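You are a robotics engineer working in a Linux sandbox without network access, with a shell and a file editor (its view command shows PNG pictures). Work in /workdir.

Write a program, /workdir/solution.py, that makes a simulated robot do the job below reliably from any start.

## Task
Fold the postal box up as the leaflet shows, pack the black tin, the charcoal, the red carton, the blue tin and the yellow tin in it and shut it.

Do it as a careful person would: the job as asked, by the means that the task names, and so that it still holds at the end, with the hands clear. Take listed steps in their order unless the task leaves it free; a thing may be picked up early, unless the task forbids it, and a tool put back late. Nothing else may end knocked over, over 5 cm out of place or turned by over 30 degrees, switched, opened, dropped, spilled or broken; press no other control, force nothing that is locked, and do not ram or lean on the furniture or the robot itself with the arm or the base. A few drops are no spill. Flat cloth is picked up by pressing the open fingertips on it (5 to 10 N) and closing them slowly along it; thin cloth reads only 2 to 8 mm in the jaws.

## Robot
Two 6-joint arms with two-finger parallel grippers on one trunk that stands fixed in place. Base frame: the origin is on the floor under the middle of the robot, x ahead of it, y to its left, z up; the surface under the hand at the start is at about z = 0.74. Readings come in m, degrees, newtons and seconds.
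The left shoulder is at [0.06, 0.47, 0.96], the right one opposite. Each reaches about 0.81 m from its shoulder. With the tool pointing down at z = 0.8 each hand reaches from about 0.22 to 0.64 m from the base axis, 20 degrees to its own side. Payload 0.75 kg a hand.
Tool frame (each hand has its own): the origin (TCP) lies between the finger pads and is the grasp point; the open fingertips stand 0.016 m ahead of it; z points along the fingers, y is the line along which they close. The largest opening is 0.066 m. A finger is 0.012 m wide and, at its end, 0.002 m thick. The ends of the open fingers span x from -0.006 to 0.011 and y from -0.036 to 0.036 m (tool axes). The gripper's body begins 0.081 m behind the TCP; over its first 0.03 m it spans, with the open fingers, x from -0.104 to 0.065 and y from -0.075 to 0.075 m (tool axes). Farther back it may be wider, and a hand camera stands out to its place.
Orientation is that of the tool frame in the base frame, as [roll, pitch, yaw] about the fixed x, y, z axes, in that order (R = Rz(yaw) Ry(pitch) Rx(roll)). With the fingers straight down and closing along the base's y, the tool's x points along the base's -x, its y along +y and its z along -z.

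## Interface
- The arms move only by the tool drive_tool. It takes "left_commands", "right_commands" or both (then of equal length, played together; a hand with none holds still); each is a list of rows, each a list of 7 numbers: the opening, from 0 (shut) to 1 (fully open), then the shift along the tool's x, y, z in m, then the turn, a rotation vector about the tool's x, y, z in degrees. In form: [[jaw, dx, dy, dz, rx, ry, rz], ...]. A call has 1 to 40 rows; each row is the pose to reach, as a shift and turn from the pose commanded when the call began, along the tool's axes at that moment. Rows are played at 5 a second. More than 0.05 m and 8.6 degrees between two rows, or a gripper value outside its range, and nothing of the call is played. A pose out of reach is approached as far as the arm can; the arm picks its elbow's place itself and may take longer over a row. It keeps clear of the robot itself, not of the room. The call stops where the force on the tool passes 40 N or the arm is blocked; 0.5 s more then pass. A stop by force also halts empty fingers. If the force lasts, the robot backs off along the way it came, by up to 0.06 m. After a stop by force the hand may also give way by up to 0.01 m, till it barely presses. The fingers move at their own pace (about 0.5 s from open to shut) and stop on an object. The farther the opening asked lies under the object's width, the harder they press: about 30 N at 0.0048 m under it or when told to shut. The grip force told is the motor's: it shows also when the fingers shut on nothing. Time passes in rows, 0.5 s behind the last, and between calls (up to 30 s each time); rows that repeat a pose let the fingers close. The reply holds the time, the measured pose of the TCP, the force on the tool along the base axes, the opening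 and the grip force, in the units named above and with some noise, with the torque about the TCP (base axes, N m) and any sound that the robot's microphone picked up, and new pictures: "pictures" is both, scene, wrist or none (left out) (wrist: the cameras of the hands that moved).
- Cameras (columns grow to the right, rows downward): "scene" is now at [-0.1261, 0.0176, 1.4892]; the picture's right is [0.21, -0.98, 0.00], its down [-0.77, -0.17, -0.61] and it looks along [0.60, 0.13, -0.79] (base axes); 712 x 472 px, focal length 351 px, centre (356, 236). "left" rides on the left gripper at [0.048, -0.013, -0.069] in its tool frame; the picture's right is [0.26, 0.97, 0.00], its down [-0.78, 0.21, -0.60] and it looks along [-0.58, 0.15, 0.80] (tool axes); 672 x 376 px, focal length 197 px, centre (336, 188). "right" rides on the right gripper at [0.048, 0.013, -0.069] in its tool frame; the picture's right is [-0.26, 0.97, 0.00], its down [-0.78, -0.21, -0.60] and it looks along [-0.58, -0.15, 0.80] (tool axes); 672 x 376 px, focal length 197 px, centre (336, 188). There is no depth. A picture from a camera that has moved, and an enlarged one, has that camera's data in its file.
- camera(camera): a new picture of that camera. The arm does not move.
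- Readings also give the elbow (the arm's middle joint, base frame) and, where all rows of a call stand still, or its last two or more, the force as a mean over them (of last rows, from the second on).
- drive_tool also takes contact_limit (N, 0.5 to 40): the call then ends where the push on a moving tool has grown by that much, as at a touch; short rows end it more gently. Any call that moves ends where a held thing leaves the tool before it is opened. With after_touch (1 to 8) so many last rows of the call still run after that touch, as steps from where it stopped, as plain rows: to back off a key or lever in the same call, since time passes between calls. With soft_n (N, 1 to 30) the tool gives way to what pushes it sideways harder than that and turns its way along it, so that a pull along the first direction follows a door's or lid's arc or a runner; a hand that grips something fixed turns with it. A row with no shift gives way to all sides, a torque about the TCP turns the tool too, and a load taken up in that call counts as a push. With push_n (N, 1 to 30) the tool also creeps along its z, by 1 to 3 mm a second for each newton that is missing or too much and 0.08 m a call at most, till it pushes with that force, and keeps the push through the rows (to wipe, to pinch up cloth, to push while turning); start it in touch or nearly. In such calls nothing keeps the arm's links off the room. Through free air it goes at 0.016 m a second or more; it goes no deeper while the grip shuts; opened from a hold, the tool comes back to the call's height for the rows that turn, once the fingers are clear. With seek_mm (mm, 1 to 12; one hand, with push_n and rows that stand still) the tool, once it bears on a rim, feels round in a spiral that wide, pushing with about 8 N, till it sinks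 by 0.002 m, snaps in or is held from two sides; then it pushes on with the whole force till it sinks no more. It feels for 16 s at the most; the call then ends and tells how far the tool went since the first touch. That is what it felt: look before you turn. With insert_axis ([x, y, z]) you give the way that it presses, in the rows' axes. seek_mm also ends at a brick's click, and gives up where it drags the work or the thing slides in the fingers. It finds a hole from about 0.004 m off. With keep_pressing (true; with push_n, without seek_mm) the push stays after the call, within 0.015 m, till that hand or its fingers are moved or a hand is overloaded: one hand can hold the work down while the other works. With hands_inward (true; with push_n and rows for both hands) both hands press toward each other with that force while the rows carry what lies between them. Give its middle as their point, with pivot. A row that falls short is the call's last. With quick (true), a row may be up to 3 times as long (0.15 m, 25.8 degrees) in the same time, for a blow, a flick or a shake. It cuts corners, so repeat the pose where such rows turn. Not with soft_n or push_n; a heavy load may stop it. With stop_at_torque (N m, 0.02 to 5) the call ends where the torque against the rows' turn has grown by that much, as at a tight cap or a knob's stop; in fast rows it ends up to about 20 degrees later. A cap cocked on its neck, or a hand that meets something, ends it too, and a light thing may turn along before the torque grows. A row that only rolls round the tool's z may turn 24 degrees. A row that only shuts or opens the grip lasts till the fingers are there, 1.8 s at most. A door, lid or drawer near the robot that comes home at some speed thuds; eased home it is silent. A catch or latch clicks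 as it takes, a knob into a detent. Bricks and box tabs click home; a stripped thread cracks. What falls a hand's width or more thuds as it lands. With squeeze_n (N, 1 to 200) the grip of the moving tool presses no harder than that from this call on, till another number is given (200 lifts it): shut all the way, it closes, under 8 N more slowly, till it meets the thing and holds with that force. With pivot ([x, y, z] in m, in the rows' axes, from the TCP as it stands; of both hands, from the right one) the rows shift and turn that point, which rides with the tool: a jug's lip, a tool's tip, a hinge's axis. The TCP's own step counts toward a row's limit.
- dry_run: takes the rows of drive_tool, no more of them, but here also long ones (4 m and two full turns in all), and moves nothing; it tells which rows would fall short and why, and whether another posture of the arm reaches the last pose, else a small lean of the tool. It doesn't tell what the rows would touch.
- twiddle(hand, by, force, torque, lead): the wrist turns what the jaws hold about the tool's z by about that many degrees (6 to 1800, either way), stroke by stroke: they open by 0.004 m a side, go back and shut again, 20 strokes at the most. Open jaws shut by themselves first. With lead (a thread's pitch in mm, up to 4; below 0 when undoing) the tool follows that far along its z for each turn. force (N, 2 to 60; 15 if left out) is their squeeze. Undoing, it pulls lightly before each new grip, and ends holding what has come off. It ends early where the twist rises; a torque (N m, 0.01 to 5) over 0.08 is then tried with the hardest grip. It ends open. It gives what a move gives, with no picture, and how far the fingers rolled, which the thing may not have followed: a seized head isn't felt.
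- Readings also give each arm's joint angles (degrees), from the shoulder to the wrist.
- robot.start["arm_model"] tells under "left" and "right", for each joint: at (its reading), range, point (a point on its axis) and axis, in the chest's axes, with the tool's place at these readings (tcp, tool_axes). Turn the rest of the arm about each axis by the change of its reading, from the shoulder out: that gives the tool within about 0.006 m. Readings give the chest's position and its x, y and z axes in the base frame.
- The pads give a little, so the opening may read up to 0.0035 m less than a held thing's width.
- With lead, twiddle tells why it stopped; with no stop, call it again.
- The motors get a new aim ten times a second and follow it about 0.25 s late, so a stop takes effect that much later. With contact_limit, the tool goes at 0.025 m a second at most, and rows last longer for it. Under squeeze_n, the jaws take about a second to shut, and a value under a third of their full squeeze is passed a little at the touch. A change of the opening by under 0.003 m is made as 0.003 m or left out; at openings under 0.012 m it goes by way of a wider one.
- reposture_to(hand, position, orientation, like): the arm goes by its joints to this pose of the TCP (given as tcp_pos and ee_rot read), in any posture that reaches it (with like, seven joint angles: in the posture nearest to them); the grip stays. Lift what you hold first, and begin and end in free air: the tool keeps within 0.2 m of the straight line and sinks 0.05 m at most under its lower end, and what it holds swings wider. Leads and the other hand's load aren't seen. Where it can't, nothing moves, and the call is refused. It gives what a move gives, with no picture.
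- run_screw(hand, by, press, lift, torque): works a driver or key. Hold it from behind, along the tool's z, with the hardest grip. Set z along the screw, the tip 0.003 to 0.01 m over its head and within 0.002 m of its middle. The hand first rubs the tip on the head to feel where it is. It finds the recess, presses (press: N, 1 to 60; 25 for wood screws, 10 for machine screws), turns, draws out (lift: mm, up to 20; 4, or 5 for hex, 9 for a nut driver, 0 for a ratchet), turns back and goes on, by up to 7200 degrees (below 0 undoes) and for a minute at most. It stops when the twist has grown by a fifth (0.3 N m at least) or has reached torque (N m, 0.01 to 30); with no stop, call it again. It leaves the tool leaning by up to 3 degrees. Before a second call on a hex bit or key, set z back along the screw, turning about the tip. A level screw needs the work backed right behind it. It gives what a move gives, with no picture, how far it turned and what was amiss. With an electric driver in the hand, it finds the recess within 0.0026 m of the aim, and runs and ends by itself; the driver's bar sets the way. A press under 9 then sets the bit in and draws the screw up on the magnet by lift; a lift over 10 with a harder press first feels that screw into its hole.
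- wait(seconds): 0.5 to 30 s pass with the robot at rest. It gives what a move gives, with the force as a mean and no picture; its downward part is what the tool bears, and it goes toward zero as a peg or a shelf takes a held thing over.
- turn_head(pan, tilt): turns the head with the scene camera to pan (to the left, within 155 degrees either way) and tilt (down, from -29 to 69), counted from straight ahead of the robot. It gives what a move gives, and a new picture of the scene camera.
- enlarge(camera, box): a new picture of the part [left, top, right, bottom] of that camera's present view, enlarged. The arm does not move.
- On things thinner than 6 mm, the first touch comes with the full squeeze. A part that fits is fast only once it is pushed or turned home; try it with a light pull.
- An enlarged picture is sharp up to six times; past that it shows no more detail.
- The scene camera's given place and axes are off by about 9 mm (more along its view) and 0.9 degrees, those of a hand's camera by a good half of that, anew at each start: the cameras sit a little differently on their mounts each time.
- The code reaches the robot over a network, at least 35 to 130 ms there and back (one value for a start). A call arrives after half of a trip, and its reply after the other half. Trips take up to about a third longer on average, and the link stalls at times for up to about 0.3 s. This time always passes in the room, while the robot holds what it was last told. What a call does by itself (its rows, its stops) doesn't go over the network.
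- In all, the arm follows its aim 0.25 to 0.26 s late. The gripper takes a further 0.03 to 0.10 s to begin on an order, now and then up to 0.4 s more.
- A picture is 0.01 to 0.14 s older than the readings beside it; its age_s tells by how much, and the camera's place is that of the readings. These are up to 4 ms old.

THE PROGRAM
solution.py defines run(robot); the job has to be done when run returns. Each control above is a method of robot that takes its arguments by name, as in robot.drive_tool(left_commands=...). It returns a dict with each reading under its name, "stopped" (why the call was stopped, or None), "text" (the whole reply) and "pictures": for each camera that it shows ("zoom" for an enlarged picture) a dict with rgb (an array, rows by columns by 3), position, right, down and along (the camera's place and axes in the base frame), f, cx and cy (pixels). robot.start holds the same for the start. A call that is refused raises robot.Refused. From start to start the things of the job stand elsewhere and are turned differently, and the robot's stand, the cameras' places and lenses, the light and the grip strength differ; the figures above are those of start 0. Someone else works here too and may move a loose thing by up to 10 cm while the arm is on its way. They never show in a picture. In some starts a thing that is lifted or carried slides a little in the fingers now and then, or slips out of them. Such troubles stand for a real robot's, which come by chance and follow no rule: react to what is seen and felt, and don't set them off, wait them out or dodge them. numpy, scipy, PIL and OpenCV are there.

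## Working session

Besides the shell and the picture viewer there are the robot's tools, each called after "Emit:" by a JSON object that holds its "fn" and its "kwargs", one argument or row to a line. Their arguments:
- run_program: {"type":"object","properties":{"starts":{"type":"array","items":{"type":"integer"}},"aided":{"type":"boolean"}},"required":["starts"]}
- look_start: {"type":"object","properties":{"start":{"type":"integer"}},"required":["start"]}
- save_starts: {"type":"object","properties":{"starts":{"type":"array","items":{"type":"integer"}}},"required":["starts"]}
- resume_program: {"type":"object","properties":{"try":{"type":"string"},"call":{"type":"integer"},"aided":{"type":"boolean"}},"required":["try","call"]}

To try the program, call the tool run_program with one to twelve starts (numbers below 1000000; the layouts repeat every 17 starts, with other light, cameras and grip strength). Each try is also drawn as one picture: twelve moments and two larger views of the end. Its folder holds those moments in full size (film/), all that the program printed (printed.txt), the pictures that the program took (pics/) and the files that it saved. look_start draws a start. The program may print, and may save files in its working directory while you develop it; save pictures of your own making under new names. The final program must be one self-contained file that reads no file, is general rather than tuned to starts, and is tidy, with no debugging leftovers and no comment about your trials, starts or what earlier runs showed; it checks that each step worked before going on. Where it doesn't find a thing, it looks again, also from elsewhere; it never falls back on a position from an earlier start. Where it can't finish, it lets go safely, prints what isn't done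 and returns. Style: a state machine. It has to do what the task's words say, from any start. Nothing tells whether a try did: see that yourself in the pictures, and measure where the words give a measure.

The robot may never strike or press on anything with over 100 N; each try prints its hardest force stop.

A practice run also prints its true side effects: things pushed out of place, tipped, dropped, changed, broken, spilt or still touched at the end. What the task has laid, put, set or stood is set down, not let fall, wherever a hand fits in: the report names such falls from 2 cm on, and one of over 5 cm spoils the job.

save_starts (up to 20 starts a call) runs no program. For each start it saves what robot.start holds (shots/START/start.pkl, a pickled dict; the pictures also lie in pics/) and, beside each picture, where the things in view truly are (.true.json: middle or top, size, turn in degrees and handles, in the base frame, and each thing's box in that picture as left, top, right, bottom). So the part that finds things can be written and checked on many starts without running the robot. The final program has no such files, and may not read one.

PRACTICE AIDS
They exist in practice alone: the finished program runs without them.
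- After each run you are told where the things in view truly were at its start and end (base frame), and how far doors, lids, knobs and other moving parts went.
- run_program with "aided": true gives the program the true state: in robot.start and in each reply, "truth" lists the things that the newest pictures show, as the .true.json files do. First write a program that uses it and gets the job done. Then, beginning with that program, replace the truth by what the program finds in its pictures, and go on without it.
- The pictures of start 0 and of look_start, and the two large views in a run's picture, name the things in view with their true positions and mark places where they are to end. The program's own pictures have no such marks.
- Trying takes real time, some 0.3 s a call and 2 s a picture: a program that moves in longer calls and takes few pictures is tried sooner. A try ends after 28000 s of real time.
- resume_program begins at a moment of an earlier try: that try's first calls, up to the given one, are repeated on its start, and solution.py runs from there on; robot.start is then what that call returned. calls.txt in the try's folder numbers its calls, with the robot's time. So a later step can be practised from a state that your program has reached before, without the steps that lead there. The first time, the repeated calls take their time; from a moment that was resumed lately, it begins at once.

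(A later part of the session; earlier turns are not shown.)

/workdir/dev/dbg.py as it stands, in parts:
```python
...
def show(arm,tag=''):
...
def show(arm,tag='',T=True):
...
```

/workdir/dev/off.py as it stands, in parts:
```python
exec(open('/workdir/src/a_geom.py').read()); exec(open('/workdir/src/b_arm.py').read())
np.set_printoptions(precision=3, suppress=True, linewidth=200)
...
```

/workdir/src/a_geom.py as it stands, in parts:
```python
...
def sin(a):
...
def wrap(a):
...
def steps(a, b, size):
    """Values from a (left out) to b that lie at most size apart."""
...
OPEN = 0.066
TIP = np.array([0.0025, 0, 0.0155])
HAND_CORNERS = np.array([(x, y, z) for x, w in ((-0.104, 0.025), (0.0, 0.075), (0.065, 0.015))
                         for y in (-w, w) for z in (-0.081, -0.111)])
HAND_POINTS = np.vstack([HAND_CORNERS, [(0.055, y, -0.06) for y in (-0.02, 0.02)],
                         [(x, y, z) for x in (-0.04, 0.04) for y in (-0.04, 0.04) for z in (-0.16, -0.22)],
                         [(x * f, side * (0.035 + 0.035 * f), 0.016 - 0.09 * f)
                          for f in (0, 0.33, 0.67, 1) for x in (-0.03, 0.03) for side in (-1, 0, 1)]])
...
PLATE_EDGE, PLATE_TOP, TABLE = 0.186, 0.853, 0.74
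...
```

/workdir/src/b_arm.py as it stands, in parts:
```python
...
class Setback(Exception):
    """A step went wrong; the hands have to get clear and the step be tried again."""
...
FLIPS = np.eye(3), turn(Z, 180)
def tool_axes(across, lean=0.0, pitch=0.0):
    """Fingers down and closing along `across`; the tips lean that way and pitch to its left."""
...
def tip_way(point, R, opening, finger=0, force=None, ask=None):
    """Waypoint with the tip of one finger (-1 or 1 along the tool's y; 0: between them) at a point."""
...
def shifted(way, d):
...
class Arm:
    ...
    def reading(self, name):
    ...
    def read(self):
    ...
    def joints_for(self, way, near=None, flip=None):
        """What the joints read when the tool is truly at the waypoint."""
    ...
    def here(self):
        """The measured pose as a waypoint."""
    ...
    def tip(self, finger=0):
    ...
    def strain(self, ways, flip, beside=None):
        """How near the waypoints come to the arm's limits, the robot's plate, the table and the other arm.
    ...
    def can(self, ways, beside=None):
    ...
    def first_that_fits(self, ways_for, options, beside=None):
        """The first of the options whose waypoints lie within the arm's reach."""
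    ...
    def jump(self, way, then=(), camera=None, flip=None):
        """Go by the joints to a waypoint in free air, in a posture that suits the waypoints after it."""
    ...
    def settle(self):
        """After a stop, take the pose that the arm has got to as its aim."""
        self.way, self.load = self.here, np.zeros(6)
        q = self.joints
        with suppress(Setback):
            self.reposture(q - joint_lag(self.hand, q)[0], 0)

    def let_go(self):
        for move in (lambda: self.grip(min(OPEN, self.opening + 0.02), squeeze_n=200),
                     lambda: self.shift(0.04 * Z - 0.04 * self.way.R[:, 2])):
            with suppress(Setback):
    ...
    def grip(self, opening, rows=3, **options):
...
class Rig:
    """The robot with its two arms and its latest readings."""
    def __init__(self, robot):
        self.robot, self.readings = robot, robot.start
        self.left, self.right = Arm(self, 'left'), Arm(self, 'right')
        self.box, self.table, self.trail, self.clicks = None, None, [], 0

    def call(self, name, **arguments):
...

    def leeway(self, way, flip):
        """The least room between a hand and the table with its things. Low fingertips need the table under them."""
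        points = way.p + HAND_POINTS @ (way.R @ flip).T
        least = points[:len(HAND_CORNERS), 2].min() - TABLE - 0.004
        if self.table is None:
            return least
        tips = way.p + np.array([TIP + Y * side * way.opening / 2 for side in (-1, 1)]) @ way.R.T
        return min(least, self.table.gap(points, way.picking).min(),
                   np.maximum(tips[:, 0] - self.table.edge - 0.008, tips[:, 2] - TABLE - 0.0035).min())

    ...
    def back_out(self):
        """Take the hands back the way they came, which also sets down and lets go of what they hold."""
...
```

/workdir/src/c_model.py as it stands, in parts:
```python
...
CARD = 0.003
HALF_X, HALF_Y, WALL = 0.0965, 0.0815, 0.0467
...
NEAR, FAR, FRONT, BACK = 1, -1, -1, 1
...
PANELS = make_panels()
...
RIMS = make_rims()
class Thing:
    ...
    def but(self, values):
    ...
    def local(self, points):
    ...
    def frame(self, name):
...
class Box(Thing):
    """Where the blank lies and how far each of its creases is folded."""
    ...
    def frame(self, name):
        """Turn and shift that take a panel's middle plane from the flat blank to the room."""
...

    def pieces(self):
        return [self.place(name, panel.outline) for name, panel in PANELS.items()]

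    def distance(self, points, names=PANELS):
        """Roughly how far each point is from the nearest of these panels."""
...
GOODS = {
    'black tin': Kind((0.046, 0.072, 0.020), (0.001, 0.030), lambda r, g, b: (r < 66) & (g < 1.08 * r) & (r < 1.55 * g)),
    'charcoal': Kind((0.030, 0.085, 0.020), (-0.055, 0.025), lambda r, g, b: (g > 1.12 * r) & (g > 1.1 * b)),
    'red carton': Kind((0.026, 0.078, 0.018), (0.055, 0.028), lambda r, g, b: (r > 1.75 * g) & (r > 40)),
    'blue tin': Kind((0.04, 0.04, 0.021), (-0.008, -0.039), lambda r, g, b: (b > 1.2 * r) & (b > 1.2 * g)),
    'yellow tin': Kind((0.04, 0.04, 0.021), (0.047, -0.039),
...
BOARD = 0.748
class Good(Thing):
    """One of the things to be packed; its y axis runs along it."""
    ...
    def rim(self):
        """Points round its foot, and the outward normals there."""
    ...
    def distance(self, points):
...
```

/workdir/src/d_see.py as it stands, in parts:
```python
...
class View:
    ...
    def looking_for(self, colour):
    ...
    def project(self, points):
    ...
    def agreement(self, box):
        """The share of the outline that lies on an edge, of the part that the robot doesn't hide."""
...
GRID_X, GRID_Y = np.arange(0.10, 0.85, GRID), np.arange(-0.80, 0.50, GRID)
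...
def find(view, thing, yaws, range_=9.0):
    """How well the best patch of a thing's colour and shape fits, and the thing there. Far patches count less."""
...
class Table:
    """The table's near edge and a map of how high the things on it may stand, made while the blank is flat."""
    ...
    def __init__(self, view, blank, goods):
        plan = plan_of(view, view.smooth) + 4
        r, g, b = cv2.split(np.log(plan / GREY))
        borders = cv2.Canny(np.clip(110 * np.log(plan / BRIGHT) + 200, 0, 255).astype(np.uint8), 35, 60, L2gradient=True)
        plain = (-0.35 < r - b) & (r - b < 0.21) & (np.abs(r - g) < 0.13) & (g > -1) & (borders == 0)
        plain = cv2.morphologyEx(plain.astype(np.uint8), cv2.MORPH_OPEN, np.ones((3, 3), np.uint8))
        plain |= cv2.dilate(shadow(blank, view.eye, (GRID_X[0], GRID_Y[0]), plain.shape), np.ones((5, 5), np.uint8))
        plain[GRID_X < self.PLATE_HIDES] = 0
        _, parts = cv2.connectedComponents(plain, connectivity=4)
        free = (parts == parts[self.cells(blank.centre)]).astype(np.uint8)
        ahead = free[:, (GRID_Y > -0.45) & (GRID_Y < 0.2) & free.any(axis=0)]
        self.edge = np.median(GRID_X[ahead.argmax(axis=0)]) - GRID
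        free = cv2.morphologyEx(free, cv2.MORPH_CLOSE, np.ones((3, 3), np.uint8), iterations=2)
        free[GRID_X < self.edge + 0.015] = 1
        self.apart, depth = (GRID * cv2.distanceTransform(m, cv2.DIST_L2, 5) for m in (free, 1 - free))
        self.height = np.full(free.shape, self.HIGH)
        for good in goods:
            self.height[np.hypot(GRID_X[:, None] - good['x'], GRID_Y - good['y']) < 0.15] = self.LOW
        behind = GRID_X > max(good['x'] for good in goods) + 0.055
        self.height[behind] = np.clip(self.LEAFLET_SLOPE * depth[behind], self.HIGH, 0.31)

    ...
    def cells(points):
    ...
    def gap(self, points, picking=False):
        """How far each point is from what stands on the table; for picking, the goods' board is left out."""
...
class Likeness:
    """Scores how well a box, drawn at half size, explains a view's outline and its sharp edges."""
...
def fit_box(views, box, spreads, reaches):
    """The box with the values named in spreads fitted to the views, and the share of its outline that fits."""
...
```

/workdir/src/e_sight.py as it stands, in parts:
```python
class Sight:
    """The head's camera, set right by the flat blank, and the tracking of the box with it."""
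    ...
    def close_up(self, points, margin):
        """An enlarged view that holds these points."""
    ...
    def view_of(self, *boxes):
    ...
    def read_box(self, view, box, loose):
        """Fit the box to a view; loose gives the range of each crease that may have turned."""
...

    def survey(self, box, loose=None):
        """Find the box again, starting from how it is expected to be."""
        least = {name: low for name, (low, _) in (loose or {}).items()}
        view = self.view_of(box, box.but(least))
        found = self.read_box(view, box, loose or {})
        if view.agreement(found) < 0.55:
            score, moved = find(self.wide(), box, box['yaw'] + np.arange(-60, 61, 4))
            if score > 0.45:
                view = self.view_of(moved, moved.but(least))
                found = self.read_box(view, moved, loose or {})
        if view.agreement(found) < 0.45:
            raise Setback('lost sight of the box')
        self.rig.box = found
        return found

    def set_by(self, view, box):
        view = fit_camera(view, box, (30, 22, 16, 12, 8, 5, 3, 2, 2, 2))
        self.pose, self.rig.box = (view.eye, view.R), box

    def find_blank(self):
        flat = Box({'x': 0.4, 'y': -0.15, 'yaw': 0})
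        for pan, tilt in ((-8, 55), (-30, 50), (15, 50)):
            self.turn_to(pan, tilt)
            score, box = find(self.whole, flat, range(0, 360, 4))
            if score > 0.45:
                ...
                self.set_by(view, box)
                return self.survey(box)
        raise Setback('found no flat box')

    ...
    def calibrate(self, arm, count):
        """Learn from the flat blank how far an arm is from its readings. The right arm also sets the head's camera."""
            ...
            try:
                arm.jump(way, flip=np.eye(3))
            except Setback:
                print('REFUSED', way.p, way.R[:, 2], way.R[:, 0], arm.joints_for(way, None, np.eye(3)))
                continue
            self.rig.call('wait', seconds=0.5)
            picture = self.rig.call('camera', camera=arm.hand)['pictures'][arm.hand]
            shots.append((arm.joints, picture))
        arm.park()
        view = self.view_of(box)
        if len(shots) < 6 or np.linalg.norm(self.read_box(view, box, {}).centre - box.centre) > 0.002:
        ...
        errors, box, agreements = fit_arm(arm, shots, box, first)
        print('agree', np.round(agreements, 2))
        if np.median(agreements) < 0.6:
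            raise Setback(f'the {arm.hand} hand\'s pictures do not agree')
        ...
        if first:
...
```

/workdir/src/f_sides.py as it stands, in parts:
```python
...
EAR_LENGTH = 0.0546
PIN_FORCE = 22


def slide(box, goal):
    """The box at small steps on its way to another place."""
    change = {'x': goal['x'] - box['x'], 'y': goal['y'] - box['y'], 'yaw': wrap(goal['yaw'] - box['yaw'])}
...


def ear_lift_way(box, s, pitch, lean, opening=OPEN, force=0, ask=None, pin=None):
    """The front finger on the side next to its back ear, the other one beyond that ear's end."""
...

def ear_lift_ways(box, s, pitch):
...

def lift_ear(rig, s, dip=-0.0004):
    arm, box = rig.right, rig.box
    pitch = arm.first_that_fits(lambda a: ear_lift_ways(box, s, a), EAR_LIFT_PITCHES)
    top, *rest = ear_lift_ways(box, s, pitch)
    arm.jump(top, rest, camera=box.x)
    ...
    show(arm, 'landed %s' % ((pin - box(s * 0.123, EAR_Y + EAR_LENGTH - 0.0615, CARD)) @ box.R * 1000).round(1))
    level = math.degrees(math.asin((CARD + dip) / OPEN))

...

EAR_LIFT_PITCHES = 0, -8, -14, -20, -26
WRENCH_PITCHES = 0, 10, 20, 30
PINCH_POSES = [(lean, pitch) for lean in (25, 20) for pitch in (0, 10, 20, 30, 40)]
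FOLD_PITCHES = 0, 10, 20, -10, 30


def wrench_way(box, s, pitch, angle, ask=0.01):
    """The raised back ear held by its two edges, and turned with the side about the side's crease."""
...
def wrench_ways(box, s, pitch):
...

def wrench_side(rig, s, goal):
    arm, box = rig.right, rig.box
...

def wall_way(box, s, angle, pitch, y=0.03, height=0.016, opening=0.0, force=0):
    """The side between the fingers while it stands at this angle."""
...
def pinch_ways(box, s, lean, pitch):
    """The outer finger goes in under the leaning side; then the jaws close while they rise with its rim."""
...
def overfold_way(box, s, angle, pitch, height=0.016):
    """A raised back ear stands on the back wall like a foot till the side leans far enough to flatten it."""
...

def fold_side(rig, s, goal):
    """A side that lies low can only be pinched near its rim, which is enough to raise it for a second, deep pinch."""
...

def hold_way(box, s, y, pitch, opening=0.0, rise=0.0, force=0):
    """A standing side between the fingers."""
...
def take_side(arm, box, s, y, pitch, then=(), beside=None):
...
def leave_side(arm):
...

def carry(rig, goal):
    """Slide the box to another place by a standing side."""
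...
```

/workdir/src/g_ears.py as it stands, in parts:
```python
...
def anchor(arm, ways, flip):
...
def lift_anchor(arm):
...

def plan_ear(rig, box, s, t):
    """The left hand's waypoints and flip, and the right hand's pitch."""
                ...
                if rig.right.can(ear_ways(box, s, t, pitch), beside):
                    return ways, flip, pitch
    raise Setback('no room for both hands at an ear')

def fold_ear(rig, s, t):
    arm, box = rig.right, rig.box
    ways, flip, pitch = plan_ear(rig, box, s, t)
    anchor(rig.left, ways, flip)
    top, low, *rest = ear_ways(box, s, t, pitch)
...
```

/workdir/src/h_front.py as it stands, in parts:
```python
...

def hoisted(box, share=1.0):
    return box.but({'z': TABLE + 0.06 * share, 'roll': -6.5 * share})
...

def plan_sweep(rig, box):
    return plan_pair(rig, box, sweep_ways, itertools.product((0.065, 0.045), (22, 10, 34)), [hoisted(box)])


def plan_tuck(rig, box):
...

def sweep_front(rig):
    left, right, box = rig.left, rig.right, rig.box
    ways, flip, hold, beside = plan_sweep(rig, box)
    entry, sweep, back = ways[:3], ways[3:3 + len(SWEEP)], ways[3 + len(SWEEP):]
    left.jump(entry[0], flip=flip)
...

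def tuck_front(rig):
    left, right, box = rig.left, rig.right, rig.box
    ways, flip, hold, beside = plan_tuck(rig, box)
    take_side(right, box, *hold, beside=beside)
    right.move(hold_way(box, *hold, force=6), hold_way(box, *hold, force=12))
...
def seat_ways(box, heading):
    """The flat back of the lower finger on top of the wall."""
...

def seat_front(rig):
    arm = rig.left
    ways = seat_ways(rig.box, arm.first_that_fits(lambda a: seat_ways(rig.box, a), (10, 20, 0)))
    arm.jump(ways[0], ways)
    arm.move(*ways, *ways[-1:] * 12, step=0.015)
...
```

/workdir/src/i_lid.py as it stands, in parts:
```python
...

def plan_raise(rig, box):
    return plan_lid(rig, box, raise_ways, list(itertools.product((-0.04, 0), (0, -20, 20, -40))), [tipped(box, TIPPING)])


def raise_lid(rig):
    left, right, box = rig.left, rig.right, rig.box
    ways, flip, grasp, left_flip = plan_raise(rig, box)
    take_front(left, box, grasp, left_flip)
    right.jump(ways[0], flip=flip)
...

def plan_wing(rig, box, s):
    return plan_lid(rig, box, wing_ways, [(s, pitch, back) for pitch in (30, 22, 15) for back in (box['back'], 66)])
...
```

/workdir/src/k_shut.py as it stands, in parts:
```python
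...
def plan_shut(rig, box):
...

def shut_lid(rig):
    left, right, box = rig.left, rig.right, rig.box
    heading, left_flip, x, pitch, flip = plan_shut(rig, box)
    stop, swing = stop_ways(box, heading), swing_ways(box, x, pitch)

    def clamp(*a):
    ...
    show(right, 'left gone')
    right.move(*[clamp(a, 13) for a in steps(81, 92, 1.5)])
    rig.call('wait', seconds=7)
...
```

View /tmp/a.png

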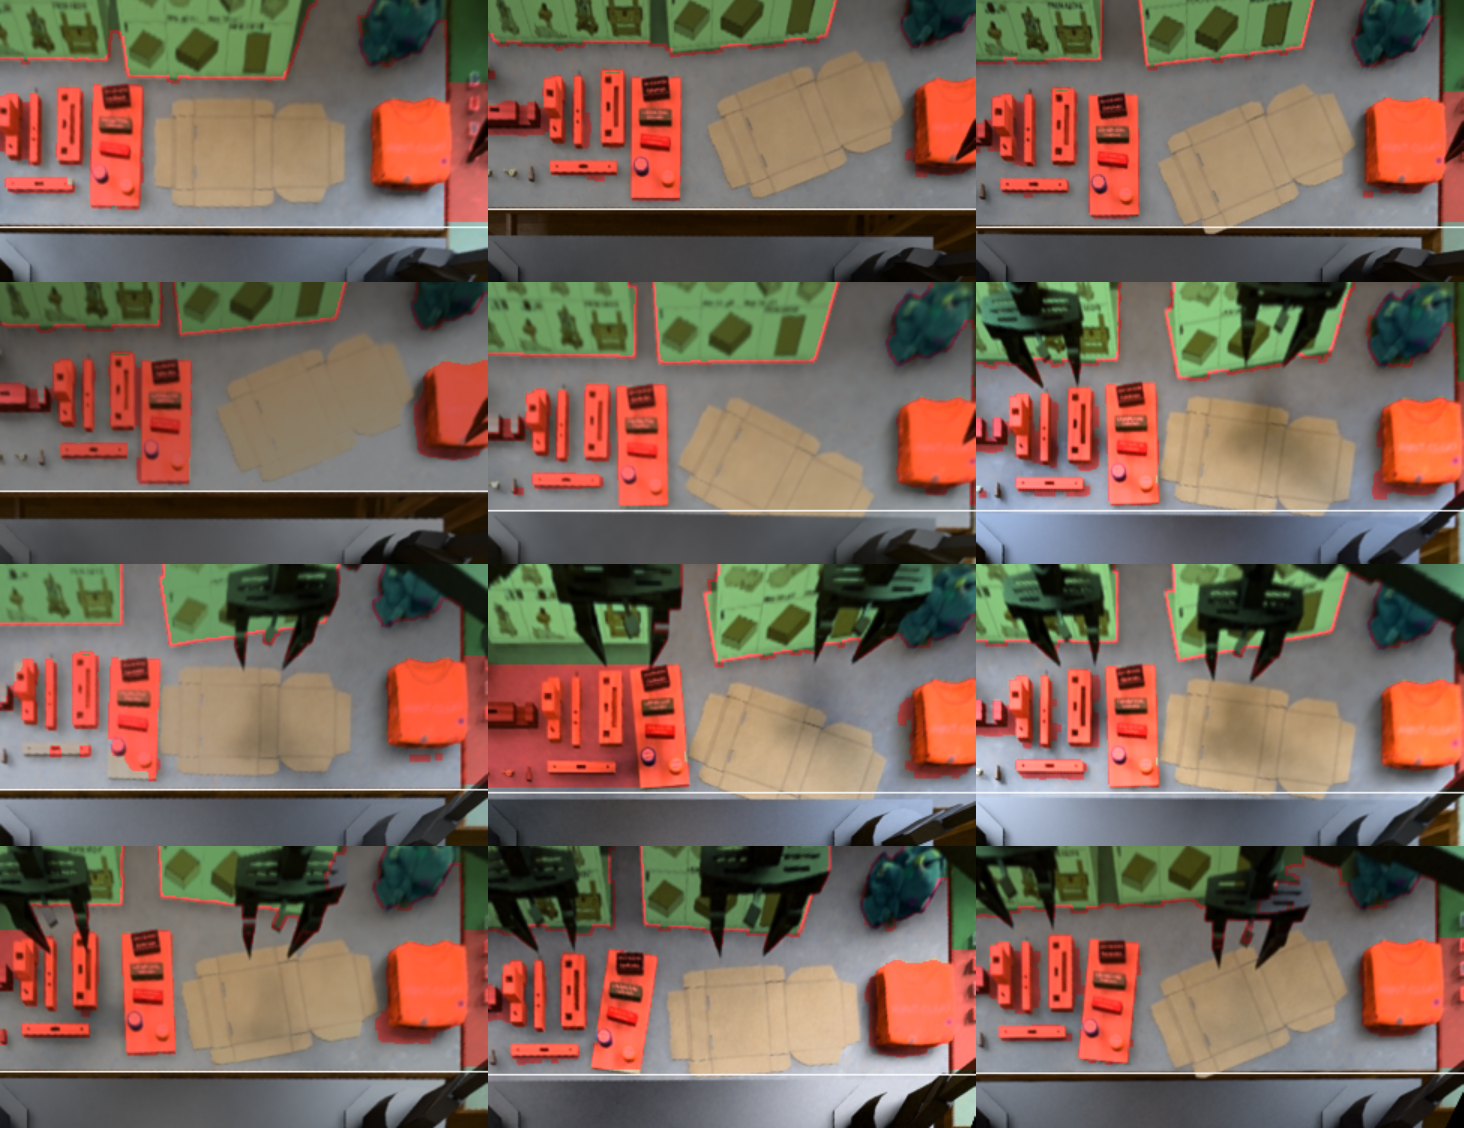

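```bash
cd /workdir && python3 - <<'E'
p='src/d_see.py'; s=open(p).read()
s=s.replace("""        _, parts = cv2.connectedComponents(plain, connectivity=4)
        free = (parts == parts[self.cells(blank.centre)]).astype(np.uint8)
""","""        _, parts, sizes, _ = cv2.connectedComponentsWithStats(plain, connectivity=4)
        wide = (sizes[:, cv2.CC_STAT_AREA] > 800) & (GRID_X[sizes[:, cv2.CC_STAT_TOP]] < 0.45)
        free = (wide[parts] & (parts > 0)).astype(np.uint8)
""")
s=s.replace("""            self.height[np.hypot(GRID_X[:, None] - good['x'], GRID_Y - good['y']) < 0.15] = self.LOW
""","""            self.height[np.hypot(GRID_X[:, None] - good['x'], GRID_Y - good['y']) < 0.14] = self.LOW
""")
open(p,'w').write(s)

p='src/e_sight.py'; s=open(p).read()
old=s[s.index("    def survey(self"):s.index("    def set_by")]
new='''    def best_reading(self, guesses, loose):
        """The box as it best explains a close view, from several guesses; and the share of its outline that fits."""
        least = {name: low for name, (low, _) in loose.items()}
        view = self.view_of(*guesses, guesses[0].but(least))
        found = max((self.read_box(view, guess, loose) for guess in guesses), key=Likeness(view))
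        return view.agreement(found), found

    def survey(self, guesses, loose):
        """Find the box again, starting from how it may be."""
        fit, found = self.best_reading(guesses, loose)
        if fit < 0.55:
            wide = self.wide()
            moved = [find(wide, guess, guess['yaw'] + np.arange(-60, 61, 4))[1] for guess in guesses]
            fit, found = max((fit, found), self.best_reading(moved, loose), key=lambda reading: reading[0])
        if fit < 0.45:
            raise Setback('lost sight of the box')
        self.rig.box = found
        return found

    def read_good(self, view, good, span):
        """The good in a view, at most about `span` from where it is expected; None if it is not to be seen."""
        view = view.looking_for(good.kind.colour)
        for _ in range(3):
            _, found = find(view, good, [good['yaw']] if good.round else good['yaw'] + np.arange(-90, 90, 10), span)
            level = self.rig.level_under(found)
            found = found.but(dict(zip('xyz', view.eye + (found.centre - view.eye) * (level - view.eye[2])
                                       / (found['z'] - view.eye[2]))))
            found, _ = fit_box([view], found, {'x': 0.01, 'y': 0.01, 'yaw': 8}, (8, 5, 3, 2, 2))
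            if view.agreement(found) > 0.33:
                return found
            cv2.fillConvexPoly(view.mask, cv2.convexHull(view.project(found.pieces()[0]).astype(np.int32)), 0)
        return None

    def view_round(self, centre, span):
        return self.close_up(centre + span * np.array([X + Y, X - Y, -X + Y, -X - Y]), 0)

    def find_good(self, good):
        """Look for a good where it was, then farther and farther round."""
        for span in (0.12, 0.22, 0.4):
            found = self.read_good(self.view_round(good.centre, span), good, 1.5 * span)
            if found is not None:
                self.rig.goods[good.name] = found
                return found
        raise Setback(f'the {good.name} is not to be seen')

    def map_table(self):
        """Find the goods, the ones of a rare colour first, and all else that stands round the flat blank."""
        rig, wide = self.rig, self.wide()
        middle = next(iter(rig.goods.values()), None) or max(
            (find(wide.looking_for(GOODS[name].colour), Good({'name': name, 'x': 0.42, 'y': 0.12, 'yaw': 180}),
                  range(90, 270, 10), 0.6) for name in ('charcoal', 'red carton')), key=lambda pair: pair[0])[1]
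        view = self.view_round(middle.centre, 0.22)
        for name in GOODS:
            good = Good({'name': name, 'x': middle['x'], 'y': middle['y'], 'z': BOARD, 'yaw': 180})
            rig.goods[name] = self.read_good(view, good, 0.35) or self.find_good(good)
        rig.table = Table(wide, rig.box, rig.goods.values())

'''
s=s.replace(old,new)
s=s.replace("""    def find_blank(self):
        flat = Box({'x': 0.4, 'y': -0.15, 'yaw': 0})
        for pan, tilt in ((-8, 55), (-30, 50), (15, 50)):""","""    def find_blank(self):
        flat = Box({'x': 0.4, 'y': -0.15, 'yaw': 0})
        for pan, tilt in ((-8, 55), (-25, 50), (10, 50)):""")
s=s.replace("return self.survey(box)\n","return self.survey([box], {})\n")
s=s.replace("""            try:
                arm.jump(way, flip=np.eye(3))
            except Setback:
                print('REFUSED', way.p, way.R[:, 2], way.R[:, 0], arm.joints_for(way, None, np.eye(3)))
                continue
            self.rig.call('wait', seconds=0.5)
            picture = self.rig.call('camera', camera=arm.hand)['pictures'][arm.hand]
            shots.append((arm.joints, picture))
""","""            with suppress(Setback):
                arm.jump(way, flip=np.eye(3))
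                self.rig.call('wait', seconds=0.5)
                picture = self.rig.call('camera', camera=arm.hand)['pictures'][arm.hand]
                shots.append((arm.joints, picture))
""")
s=s.replace("        print('agree', np.round(agreements, 2))\n","        print('agree', np.round(agreements, 2))  # dev\n")
open(p,'w').write(s)

p='src/b_arm.py'; s=open(p).read()
s=s.replace("self.box, self.table, self.trail, self.clicks = None, None, [], 0","self.box, self.table, self.goods = None, None, {}\n        self.trail, self.clicks = [], 0")
s=s.replace('''    def leeway(self''','''    def level_under(self, good):
        """What a good at this place stands on: another good, the box's floor, the board or the table."""
        for other in self.goods.values():
            if other.name != good.name and self.box.holds(other) and other.distance(good(0, 0, 0.005)[None])[0] < 0.008:
                return other['z'] + other.height
        if self.box.holds(good):
            return TABLE + CARD
        return TABLE if self.table is not None and self.table.apart[Table.cells(good.centre)] > 0 else BOARD

    def leeway(self''')
open(p,'w').write(s)
p='src/c_model.py'; s=open(p).read()
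s=s.replace('''    def pieces(self):
        return [self.place(name, panel.outline)''','''    def holds(self, good):
        x, y, _ = self.local(good.centre)
        return abs(x) < HALF_X and abs(y) < HALF_Y

    def pieces(self):
        return [self.place(name, panel.outline)''')
open(p,'w').write(s)

# ---- sides
p='src/f_sides.py'; s=open(p).read()
old=s[s.index("def slide(box"):s.index("def ear_lift_way(")]; s=s.replace(old,'')
s=s.replace("PIN_FORCE = 22\n","PIN_FORCE = 22\nEAR_LIFT_PITCHES = 0, -8, -14, -20, -26\nWRENCH_PITCHES = 0, 10, 20, 30\nPINCH_POSES = [(lean, pitch) for lean in (25, 20) for pitch in (0, 10, 20, 30, 40)]\n")
old=s[s.index("EAR_LIFT_PITCHES = 0, -8, -14, -20, -26\nWRENCH_PITCHES = 0, 10, 20, 30\nPINCH_POSES = [(lean, pitch) for lean in (25, 20) for pitch in (0, 10, 20, 30, 40)]\nFOLD"):s.index("def wrench_way(")]; s=s.replace(old,'')
s=s.replace('''def lift_ear(rig, s, dip=-0.0004):
    arm, box = rig.right, rig.box
    pitch = arm.first_that_fits(lambda a: ear_lift_ways(box, s, a), EAR_LIFT_PITCHES)
''','''def plan_lift(s, rig, box):
    return s, rig.right.first_that_fits(lambda a: ear_lift_ways(box, s, a), EAR_LIFT_PITCHES)


def lift_ear(rig, s, pitch):
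    arm, box = rig.right, rig.box
''').replace("(CARD + dip)","(CARD - 0.0004)")
old=s[s.index("def wrench_side("):s.index("def wall_way(")]
new='''def take_ear(arm, box, s, pitch, then):
    top, low, _ = wrench_ways(box, s, pitch)
    arm.jump(top, [low, *then])
    arm.move(top, low._replace(opening=OPEN), step=0.02)
    arm.grip(low.opening, 6)
    show(arm, 'ear gripped')
    if not 0.036 < arm.opening < 0.046:
        raise Setback('the fingers missed the ear')


def leave_ear(arm):
    arm.grip(0.054)
    arm.shift(-0.07 * arm.way.R[:, 2])


def plan_wrench(s, rig, box):
    return s, rig.right.first_that_fits(lambda a: wrench_ways(box, s, a), WRENCH_PITCHES)


def wrench_side(rig, s, pitch):
    arm, box = rig.right, rig.box
    ways = [wrench_way(box, s, pitch, a) for a in steps(box['side', s], 60, 4)]
    take_ear(arm, box, s, pitch, ways[-2:-1])
    arm.move(*ways, *ways[-1:] * 30)
    show(arm, 'wrenched')
    arm.move(*[wrench_way(box, s, pitch, a) for a in steps(60, 33, 6)])
    leave_ear(arm)


'''
s=s.replace(old,new)
old=s[s.index("def fold_side("):s.index("def hold_way(")]
new='''def fold_side_ways(box, s, far, lean, pitch):
    return pinch_ways(box, s, min(lean, 90 - box['side', s]), pitch) + [overfold_way(box, s, a, pitch) for a in (90, far)]


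def plan_side(s, rig, box):
    """A side that lies low can only be pinched near its rim, which is enough to raise it for a second, deep pinch."""
    far = 145 if box['side', s] > 42 else 98
    return s, far, *rig.right.first_that_fits(lambda a: fold_side_ways(box, s, far, *a), PINCH_POSES)


def fold_side(rig, s, far, lean, pitch):
    arm, box = rig.right, rig.box
    ways = fold_side_ways(box, s, far, lean, pitch)
    arm.jump(ways[0], ways[1:], camera=box.y)
    arm.move(*ways[:7], step=0.015)
    show(arm, 'deep')
    arm.move(*ways[7:-2])
    arm.grip(0, 4)
    show(arm, 'pinched')
    if arm.opening < 0.0008:
        raise Setback('the fingers missed the side')
    start = max(90 - lean, box['side', s])
    height = max(0.016, (arm.tip()[2] - TABLE - CARD / 2) / sin(start))
    arm.move(*[overfold_way(box, s, a, pitch, height) for a in steps(start, far, 2.5)])
    rig.call('wait', seconds=7)
    show(arm, 'held')
    arm.move(*[wall_way(box, s, a, pitch, height=height) for a in steps(far, max(0.6 * far, start), 6)])
    arm.grip(0.024)
    arm.shift(0.03 * Z - 0.04 * arm.way.R[:, 2])


'''
s=s.replace(old,new)
s=s[:s.index("def carry(")].rstrip()+"\n"
open(p,'w').write(s)

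p='src/g_ears.py'; s=open(p).read()
s=s.replace("def plan_ear(rig, box, s, t):","def plan_ear(s, t, rig, box):").replace("return ways, flip, pitch","return s, t, ways, flip, pitch")
s=s.replace("""def fold_ear(rig, s, t):
    arm, box = rig.right, rig.box
    ways, flip, pitch = plan_ear(rig, box, s, t)
""","""def fold_ear(rig, s, t, ways, flip, pitch):
    arm, box = rig.right, rig.box
""")
open(p,'w').write(s)

p='src/h_front.py'; s=open(p).read()
s=s.replace("""def sweep_front(rig):
    left, right, box = rig.left, rig.right, rig.box
    ways, flip, hold, beside = plan_sweep(rig, box)
""","""def sweep_front(rig, ways, flip, hold, beside):
    left, right, box = rig.left, rig.right, rig.box
""").replace("""def tuck_front(rig):
    left, right, box = rig.left, rig.right, rig.box
    ways, flip, hold, beside = plan_tuck(rig, box)
""","""def tuck_front(rig, ways, flip, hold, beside):
    left, right, box = rig.left, rig.right, rig.box
""").replace("""def seat_front(rig):
    arm = rig.left
    ways = seat_ways(rig.box, arm.first_that_fits(lambda a: seat_ways(rig.box, a), (10, 20, 0)))
""","""def plan_seat(rig, box):
    return seat_ways(box, rig.left.first_that_fits(lambda a: seat_ways(box, a), (10, 20, 0))),


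def seat_front(rig, ways):
    arm = rig.left
""").replace("""def plan_sweep(rig, box):
""","""def plan_sweep(rig, box):
    keep_off_plate(hoisted(box))
""")
s=s.replace("def hoisted(box",'''def keep_off_plate(*boxes):
    """The robot's plate overhangs the table; card that is raised under it gets caught."""
    for box in boxes:
        x, _, z = np.vstack(box.pieces()).T
        if ((x < PLATE_EDGE - 0.004) & (z > TABLE + 0.05)).any():
            raise Setback('the card is too near the robot')


def hoisted(box''')
open(p,'w').write(s)

p='src/i_lid.py'; s=open(p).read()
s=s.replace("""def raise_lid(rig):
    left, right, box = rig.left, rig.right, rig.box
    ways, flip, grasp, left_flip = plan_raise(rig, box)
""","""def raise_lid(rig, ways, flip, grasp, left_flip):
    left, right, box = rig.left, rig.right, rig.box
""").replace("""def plan_raise(rig, box):
""","""def plan_raise(rig, box):
    keep_off_plate(box.but({'back': 25, 'lid': 8}))
""").replace("def plan_wing(rig, box, s):","def plan_wing(s, rig, box):")
open(p,'w').write(s)
p='src/k_shut.py'; s=open(p).read()
s=s.replace("""def shut_lid(rig):
    left, right, box = rig.left, rig.right, rig.box
    heading, left_flip, x, pitch, flip = plan_shut(rig, box)
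""","""def shut_lid(rig, heading, left_flip, x, pitch, flip):
    left, right, box = rig.left, rig.right, rig.box
""")
s=s.replace("right.move(*[clamp(a, 13) for a in steps(81, 92, 1.5)])","right.move(*[clamp(a, 12) for a in steps(81, 88, 1.5)])")
open(p,'w').write(s)
E
cat > src/j_pack.py <<'E'


# ------------------------------------------------------------------- packing
# The left hand grips each good across its width and sets it down in its place, where the wings and the flap pass it.

CARRY_LEVEL = TABLE + 0.057
RELEASE = 0.006
WALLS = [name for name in PANELS if name != 'floor']
SLOT_SHIFTS = [(0, 0), (-0.004, 0), (0.004, 0), (0, -0.004), (-0.008, 0), (0.008, 0)]


def hand_wires(opening):
    """Points close together on the edges of the fingers and of the hand, in the tool's frame."""
    h = np.arange(0, 0.09, 0.003)
    fingers = [TIP + np.column_stack([a * (0.006 + 0.3 * h), b * (opening / 2 + thick), -h])
               for a in (-1, 1) for b in (-1, 1) for thick in (0.09 * h, np.minimum(0.002 + 0.47 * h, 0.037))]
    return np.vstack(fingers + [np.linspace(p, (0, 0, -0.085), 24) for p in HAND_POINTS[:len(HAND_CORNERS) + 2]])


def good_way(good, pitch, offset, lean, gap=0.0, rise=0.0):
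    """A good between the fingers, which are open by `gap` more than its width, or shut."""
    opening = min(OPEN, good.width + gap)
    height = 0.003 + 0.006 * sin(pitch) + 0.4 * opening * abs(sin(lean)) + rise
    way = tip_way(good(0, -offset, height), tool_axes(good.x, lean, pitch), opening, ask=opening if gap else 0)
    return way._replace(picking=True)


def good_ways(good, pitch, offset, lean, gap):
    return [good_way(good, pitch, offset, lean, gap, rise) for rise in (max(0.02, CARRY_LEVEL - good['z']), 0)]


def hand_fits(rig, box, goods, ways):
    """Whether the hand, with its camera toward the robot's left, gets to the waypoints without touching anything."""
    points = ways[-1].p + hand_wires(ways[-1].opening) @ (ways[-1].R @ PACKING_FLIP).T
    return (min([box.distance(points, WALLS).min()] + [good.distance(points).min() for good in goods]) > 0.0015
            and rig.left.strain(ways, PACKING_FLIP) <= 0)


PACKING_FLIP = FLIPS[0]


def slot_of(box, name, shift=(0, 0), heading=0):
    x, y, z = box(*np.add(GOODS[name].slot, shift), CARD)
    return Good({'name': name, 'x': x, 'y': y, 'z': z, 'yaw': box['yaw'] + heading})


def in_place(box, good):
    """Whether a good lies on the floor, near its place and clear of the walls."""
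    x, y, _ = box.local(good.pieces()[0]).T
    return (np.linalg.norm(good.centre - slot_of(box, good.name).centre) < 0.014
            and np.abs(x).max() < 0.084 and -0.066 < y.min() and y.max() < 0.078)


def plan_good(name, rig, box):
    """How to take a good and how to set it down: each as the good there, pitch, offset, lean and gap."""
    def carried(good):
        """The good where it will be once the box, and what is in it, stands at the planned place."""
        if not rig.box.holds(good):
            return good
        x, y, z = box(*rig.box.local(good.centre))
        return good.but({'x': x, 'y': y, 'z': z, 'yaw': good['yaw'] + box['yaw'] - rig.box['yaw']})

    def first(places, others, *grasp):
        return next(((place, *grasp, lean, gap) for lean, gap, place in places
                     if hand_fits(rig, box, others, good_ways(place, *grasp, lean, gap))), None)

    good = carried(rig.goods[name])
    others = [carried(other) for other in rig.goods.values() if other.name != name]
    yaws = (180, 200, 160, 220, 135, 250, 110) if good.round else (180 + wrap(good['yaw']) % 180 - turn_ for turn_ in (0, 180))
    takes = list(itertools.product((0, -4, -8), (0.02, 0.012, 0.006), [good.but({'yaw': yaw}) for yaw in yaws]))
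    puts = [(lean, RELEASE, slot_of(box, name, shift, heading)) for shift in SLOT_SHIFTS for lean in (0, -5)
            for heading in ((0, 15, -15) if good.round else (0,))]
    grasps = ([(pitch, 0) for pitch in (0, 8, 14, 19)] if good.round else
              [(0, 0), (10, 0), (20, 0), (26, 0.006), (30, 0.01), (30, 0.018), (35, 0.01), (25, 0.024), (35, 0.02)])
    for grasp in grasps:
        put = first(puts, others, *grasp)
        take = put and first(takes, others, *grasp)
        if take:
            return take, put
    raise Setback(f'the {name} or its place is out of reach')


def hover_over(rig, take, put):
    """Bring the hand near a good, but not between it and the head's camera."""
    ways = good_ways(*take) + good_ways(*put)
    for shift in (0.045 * Z + 0.04 * Y, 0.02 * Z, 0 * Z):
        if rig.left.strain([shifted(ways[0], shift)], PACKING_FLIP) <= 0:
            return rig.left.jump(shifted(ways[0], shift), ways, flip=PACKING_FLIP)


def pack_good(rig, take, put):
    arm, good = rig.left, take[0]
    above, low = good_ways(*take)
    arm.move(arm.way._replace(opening=low.opening), above, above, shifted(low, 0.012 * Z), step=0.02)
    arm.move(low, low, step=0.005)
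    show(arm, 'down')
    if arm.here.p[2] - low.p[2] > 0.006:
        raise Setback(f'a finger came down on the {good.name}')
    arm.grip(0, 5)
    show(arm, 'gripped')
    if not 0.014 < arm.opening < good.width + 0.008:
        raise Setback(f'the fingers missed the {good.name}')
    held = arm.opening
    over, down = (way._replace(opening=0) for way in good_ways(*put))
    try:
        arm.move(above._replace(opening=0), over, over, step=0.02, carrying=True)
        show(arm, 'over')
        if arm.opening < held - 0.004:
            raise Setback(f'the {good.name} slipped from the fingers')
        arm.move(shifted(down, 0.012 * Z), step=0.012, carrying=True)
        arm.move(shifted(down, -0.002 * Z), shifted(down, -0.002 * Z), step=0.004, carrying=True)
        show(arm, 'set')
    except Setback:
        if arm.opening < held - 0.004:
            rig.trail = [{arm: [shifted(arm.here, (CARRY_LEVEL + 0.03 - arm.tip()[2]) * Z), arm.here]}]
        raise
    arm.move(down._replace(opening=0))
    arm.grip(held + RELEASE + 0.002)
    arm.shift(0.02 * Z, step=0.007)
    arm.move(over._replace(opening=arm.way.opening))
E
cat > src/l_move.py <<'E'


# ------------------------------------------------------------ moving the box
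# Each fold is within the arms' reach only at some places, so the right hand slides the box there first.

PLACES = np.array(list(itertools.product(np.arange(0.33, 0.5, 0.0125), np.arange(-0.3, 0.0, 0.0125), range(150, 211, 6))))


def slide(box, goal):
    """The box at small steps on its way to another place."""
    change = {'x': goal['x'] - box['x'], 'y': goal['y'] - box['y'], 'yaw': wrap(goal['yaw'] - box['yaw'])}
    size = max(math.hypot(change['x'], change['y']) / 0.01, abs(change['yaw']) / 3, 1)
    return [box.but({name: box[name] + t * d for name, d in change.items()}) for t in steps(0, 1, 1 / size)]


def drag_way(box, y, force=0):
    return tip_way(box(0, y, CARD), tool_axes(box.y), 0, force=-force * Z)


def carry_by_side(rig, goal, *grasp):
    arm, box = rig.right, rig.box
    take_side(arm, box, *grasp, [hold_way(goal, *grasp)])
    arm.move(*[hold_way(b, *grasp) for b in slide(box, goal)])
    leave_side(arm)


def carry_by_ear(rig, goal, s, pitch):
    arm, box = rig.right, rig.box
    ways = [wrench_way(b, s, pitch, box['side', s]) for b in slide(box, goal)]
    take_ear(arm, box, s, pitch, ways[-1:])
    arm.move(*ways)
    leave_ear(arm)


def drag(rig, goal, y):
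    """Slide the blank, without turning it, under the tips of the shut fingers."""
    arm, box = rig.right, rig.box
    anchor(arm, [shifted(drag_way(box, y), h * Z) for h in (0.07, 0.009)] + [drag_way(box, y, 9)], None)
    arm.move(*[shifted(arm.way, b.centre - box.centre) for b in slide(box, goal)])
    lift_anchor(arm)


def plan_move(rig, box, goal):
    """The way to move the box, and its arguments: by a standing side, by a raised ear, or by the floor."""
    ends = box, goal
    for s, y, pitch in itertools.product((NEAR, FAR), (0.03, -0.03), (0, 15, 30)):
        if box['side', s] > 70 and rig.right.can([hold_way(b, s, y, pitch, rise=h) for b in ends for h in (0, 0.065)]):
            return carry_by_side, s, y, pitch
    for s, pitch in itertools.product((NEAR, FAR), WRENCH_PITCHES):
        if (box['side', s] < 42 and box['ear', s, BACK] > 15
                and rig.right.can([way for b in ends for way in wrench_ways(b, s, pitch)[:2]])):
            return carry_by_ear, s, pitch
    for y in (0.04, 0.0) if abs(wrap(goal['yaw'] - box['yaw'])) < 0.1 and box['front'] < 30 else ():
        if rig.right.can([shifted(drag_way(b, y, 9), h * Z) for b in ends for h in (0, 0.07)]):
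            return drag, y
    raise Setback('the box offers no hold')


def choose_place(rig, liked, plan):
    """The free place nearest to the liked one at which a plan can be made, and how to get the box there."""
    box, table = rig.box, rig.table
    outline = box.local(np.vstack([box.place(name, rim[0][::2]) for name, rim in RIMS.items()]))
    loose = [good for good in rig.goods.values() if not box.holds(good)]

    def room(b):
        points = b.place('floor', outline)
        corners = b.place('floor', PANELS['floor'].outline)
        return min(table.gap(points).min(), corners[:, 0].min() - table.edge + 0.012,
                   *(good.distance(points).min() for good in loose))

    def works(b):
        with suppress(Setback):
            return plan(rig, b)

    turnable = any(box['side', s] > 70 or box['side', s] < 42 and box['ear', s, BACK] > 15 for s in (NEAR, FAR))
    places = PLACES if turnable else np.unique(PLACES * (1, 1, 0) + (0, 0, box['yaw'] % 360), axis=0)
    places = places[np.argsort(np.linalg.norm((places - liked) / (0.01, 0.015, 4), axis=1))]
    least, fallback, tried = min(0.004, room(box) - 0.002), None, 0
    for goal in (box.but(dict(zip(('x', 'y', 'yaw'), place))) for place in places):
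        if room(goal) < 0.008:
            continue
        tried += 1
        if tried > (60 if fallback else 900):
            break
        if works(goal) and min(map(room, slide(box, goal))) >= least:
            with suppress(Setback):
                move = goal, *plan_move(rig, box, goal)
                fallback = fallback or move
                if all(works(goal.but({'x': goal['x'] + dx, 'y': goal['y'] + dy}))
                       for dx, dy in ((0.005, -0.004), (-0.005, 0.004), (0.004, 0.005), (-0.004, -0.005))):
                    return move
    if fallback is None:
        raise Setback('there is no room for the next fold')
    return fallback
E
cat > src/z_run.py <<'E'


# ------------------------------------------------------------------- the job

# A step of the leaflet: `plan` fits it to a place of the box, or fails; `act` carries the plan out. `place` is where
# it is best done, `outcomes` what it may leave behind, and `loose` the creases to be measured after it.
Step = namedtuple('Step', 'name plan act place outcomes loose')
SWEPT = {'front': 51, 'top': 51, 'inner': 7}
TUCKED = {'front': 90, 'top': 90, 'inner': 90}
TRIES = 5


def side_step(box, s):
    """Each of a side's steps wants a place that will do for the ones after it, while there is a hold to move it by."""
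    side, ear, name = ('side', s), ('ear', s, BACK), 'near side' if s == NEAR else 'far side'
    place = (0.445, -0.175, 184) if s == NEAR else (0.375, -0.185, 165)

    def wrench(rig, box):
        plan_side(s, rig, box.but({side: 28}))
        plan_side(s, rig, box.but({side: 55}))
        return plan_wrench(s, rig, box)

    def lift(rig, box):
        if box['side', -s] > 70:
            wrench(rig, box.but({ear: 28}))
        return plan_lift(s, rig, box)

    if box[side] > 42:
        return Step(f'fold the {name} up', partial(plan_side, s), fold_side, place, [{side: 84, ear: 2}],
                    {side: (30, 110), ear: (-5, 60)})
    if box[side] > 18:
        return Step(f'raise the {name}', partial(plan_side, s), fold_side, place, [{side: 55}],
                    {side: (18, 80), ear: (-5, 60)})
    if box[ear] > 15:
        return Step(f'bend the {name}', wrench, wrench_side, place, [{side: 29}], {side: (0, 40), ear: (0, 60)})
    return Step(f'lift the back ear of the {name}', lift, lift_ear, place, [{ear: 28}], {ear: (0, 60)})


def ear_step(s, t):
    name = f'fold in the {"near" if s == NEAR else "far"} {"back" if t == BACK else "front"} ear'
    return Step(name, partial(plan_ear, s, t), fold_ear, (0.372, -0.195, 180), [{('ear', s, t): 84}],
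                {('ear', s, t): (-5, 110)})


def wing_step(s):
    return Step(f'fold in the {"near" if s == NEAR else "far"} wing', partial(plan_wing, s), twist,
                (0.395, -0.125, 180) if s == NEAR else (0.38, -0.12, 162), [{('wing', s): 91}],
                {'back': (20, 90), ('wing', s): (0, 110)})


SWEEP_STEP = Step('fold the front wall up', plan_sweep, sweep_front, (0.39, -0.16, 180), [SWEPT],
                  {'front': (0, 75), 'top': (0, 75)})
TUCK_STEP = Step('fold the inner wall down', plan_tuck, tuck_front, (0.4, -0.125, 180),
                 [TUCKED, {'front': 55, 'top': 55, 'inner': 55}], {})
SEAT_STEP = Step('press the tabs home', plan_seat, seat_front, (0.39, -0.12, 180), [{}], {})
RAISE_STEP = Step('fold the back wall up', plan_raise, raise_lid, (0.395, -0.125, 180), [{'back': 44, 'lid': 10}],
                  {'back': (0, 90), 'lid': (0, 40)})
FLAP_STEP = Step('fold the flap in', plan_flap, twist, (0.39, -0.12, 172), [{'flap': 65}],
                 {'back': (20, 90), 'flap': (0, 110)})
SHUT_STEP = Step('shut the lid', plan_shut, shut_lid, (0.385, -0.1, 182), [{'back': 89, 'lid': 91, 'flap': 87}],
                 {'back': (35, 92), 'lid': (0, 96)})
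PACKING_PLACE = 0.37, -0.04, 186


class Job:
    """The state machine. Each state is a method that returns the next one; a Setback leads to `recover`."""

    def __init__(self, robot):
        self.rig = Rig(robot)
        self.sight = Sight(self.rig)
        self.tries, self.seatings = Counter(), 0
        self.step, self.guesses, self.loose = None, [], {}
        self.fallback = 'find_box'

    def run(self):
        state = 'find_box'
        while state:
            try:
                state = getattr(self, state)()
            except Setback as setback:
                print(f'setback: {setback}')
                self.tries['setbacks'] += 1
                state = 'give_up' if state == 'recover' and self.tries['setbacks'] > 40 else 'recover'

    def attempt(self, what, most=TRIES):
        """Count a try; false once there have been too many."""
        self.tries[what] += 1
        return self.tries[what] <= most

    def park(self):
        self.rig.right.park()
        self.rig.left.park()

    def next_fold(self):
        """The leaflet's first step that the box still lacks before it can be packed."""
        rig, box = self.rig, self.rig.box
        flat = [s for s in (NEAR, FAR) if box['side', s] < 70]
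        if flat:
            begun = [s for s in flat if box['side', s] > 18 or box['ear', s, BACK] > 15]
            ready = [s for s in flat if self.plan_for(side_step(box, s))]
            return side_step(box, (begun or ready or flat)[0])
        if box['front'] < 30:
            for s, t in itertools.product((NEAR, FAR), (BACK, FRONT)):
                if box['ear', s, t] < 65:
                    return ear_step(s, t)
            return SWEEP_STEP
        if box['inner'] < 80:
            return TUCK_STEP
        if self.seatings == 0:
            return SEAT_STEP
        if box['back'] < 28:
            return RAISE_STEP
        for s in (NEAR, FAR):
            if box['wing', s] < 75:
                return wing_step(s)
        if box['flap'] < 45:
            return FLAP_STEP
        return SEAT_STEP if self.seatings == 1 else None

    def plan_for(self, step):
        with suppress(Setback):
            return step.plan(self.rig, self.rig.box)

    def unpacked(self):
        return [name for name, good in self.rig.goods.items() if not in_place(self.rig.box, good)]

    def is_shut(self):
        return self.rig.box['back'] + self.rig.box['lid'] > 172

    # The states.

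    def find_box(self):
        if not self.attempt('find the box'):
            return 'give_up'
        self.park()
        self.sight.find_blank()
        self.sight.map_table()
        return 'measure_arms'

    def measure_arms(self):
        self.sight.calibrate(self.rig.right, 14)
        self.sight.survey([self.rig.box], {})
        self.sight.calibrate(self.rig.left, 12)
        self.sight.survey([self.rig.box], {})
        self.sight.map_table()
        self.fallback, self.guesses = 'look', [self.rig.box]
        return 'decide'

    def look(self):
        if not self.attempt(('look', self.step and self.step.name), 4 * TRIES):
            return 'give_up'
        self.park()
        self.guesses, self.loose = [self.sight.survey(self.guesses, self.loose)], {}
        return 'decide'

    def decide(self):
        if self.is_shut():
            return None
        self.step = self.next_fold()
        if self.step is None:
            return 'check_goods'
        return 'fold'

    def fold(self):
        step, box = self.step, self.rig.box
        plan = self.plan_for(step)
        if plan is None:
            return 'move_box'
        if not self.attempt(step.name):
            return 'give_up'
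        self.guesses, self.loose = [*map(box.but, step.outcomes), box], step.loose
        step.act(self.rig, *plan)
        self.seatings += step is SEAT_STEP
        return 'look'

    def move_box(self):
        if not self.attempt(('move', self.step.name), 3):
            return 'give_up'
        goal, move, *how = choose_place(self.rig, self.step.place, self.step.plan)
        self.guesses = [goal, self.rig.box]
        move(self.rig, goal, *how)
        return 'look'

    def check_goods(self):
        """Find the goods afresh, and go on with the first that is not in its place."""
        for good in list(self.rig.goods.values()):
            self.sight.find_good(good)
        names = self.unpacked()
        if not names:
            self.step = SHUT_STEP
            return 'fold'

        def plan(rig, box):
            return [plan_good(name, rig, box) for name in names][0]

        self.step = Step(f'pack the {names[0]}', plan, pack_good, PACKING_PLACE, [], {})
        return 'pack'

    def pack(self):
        plan = self.plan_for(self.step)
        if plan is None:
            return 'move_box'
        if not self.attempt(self.step.name, 2 * TRIES):
            return 'give_up'
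        hover_over(self.rig, *plan)
        good = plan[0][0]
        seen = self.sight.read_good(self.sight.view_round(good.centre, 0.08), good, 0.1)
        if (seen is None or np.linalg.norm(seen.centre - good.centre) > 0.004) and self.attempt(('see', good.name), 1):
            raise Setback(f'the {good.name} is not where it was')
        pack_good(self.rig, *plan)
        self.rig.goods[good.name] = plan[1][0]
        return 'look'

    def recover(self):
        self.rig.back_out()
        return self.fallback

    def give_up(self):
        for arm in (self.rig.right, self.rig.left):
            with suppress(Setback):
                arm.park()
        print(f'not done: could not {self.step.name if self.step else "find the box and measure the arms"}, '
              'nor do what comes after it')


def run(robot):
    Job(robot).run()
E
```

```text
(no output)
```

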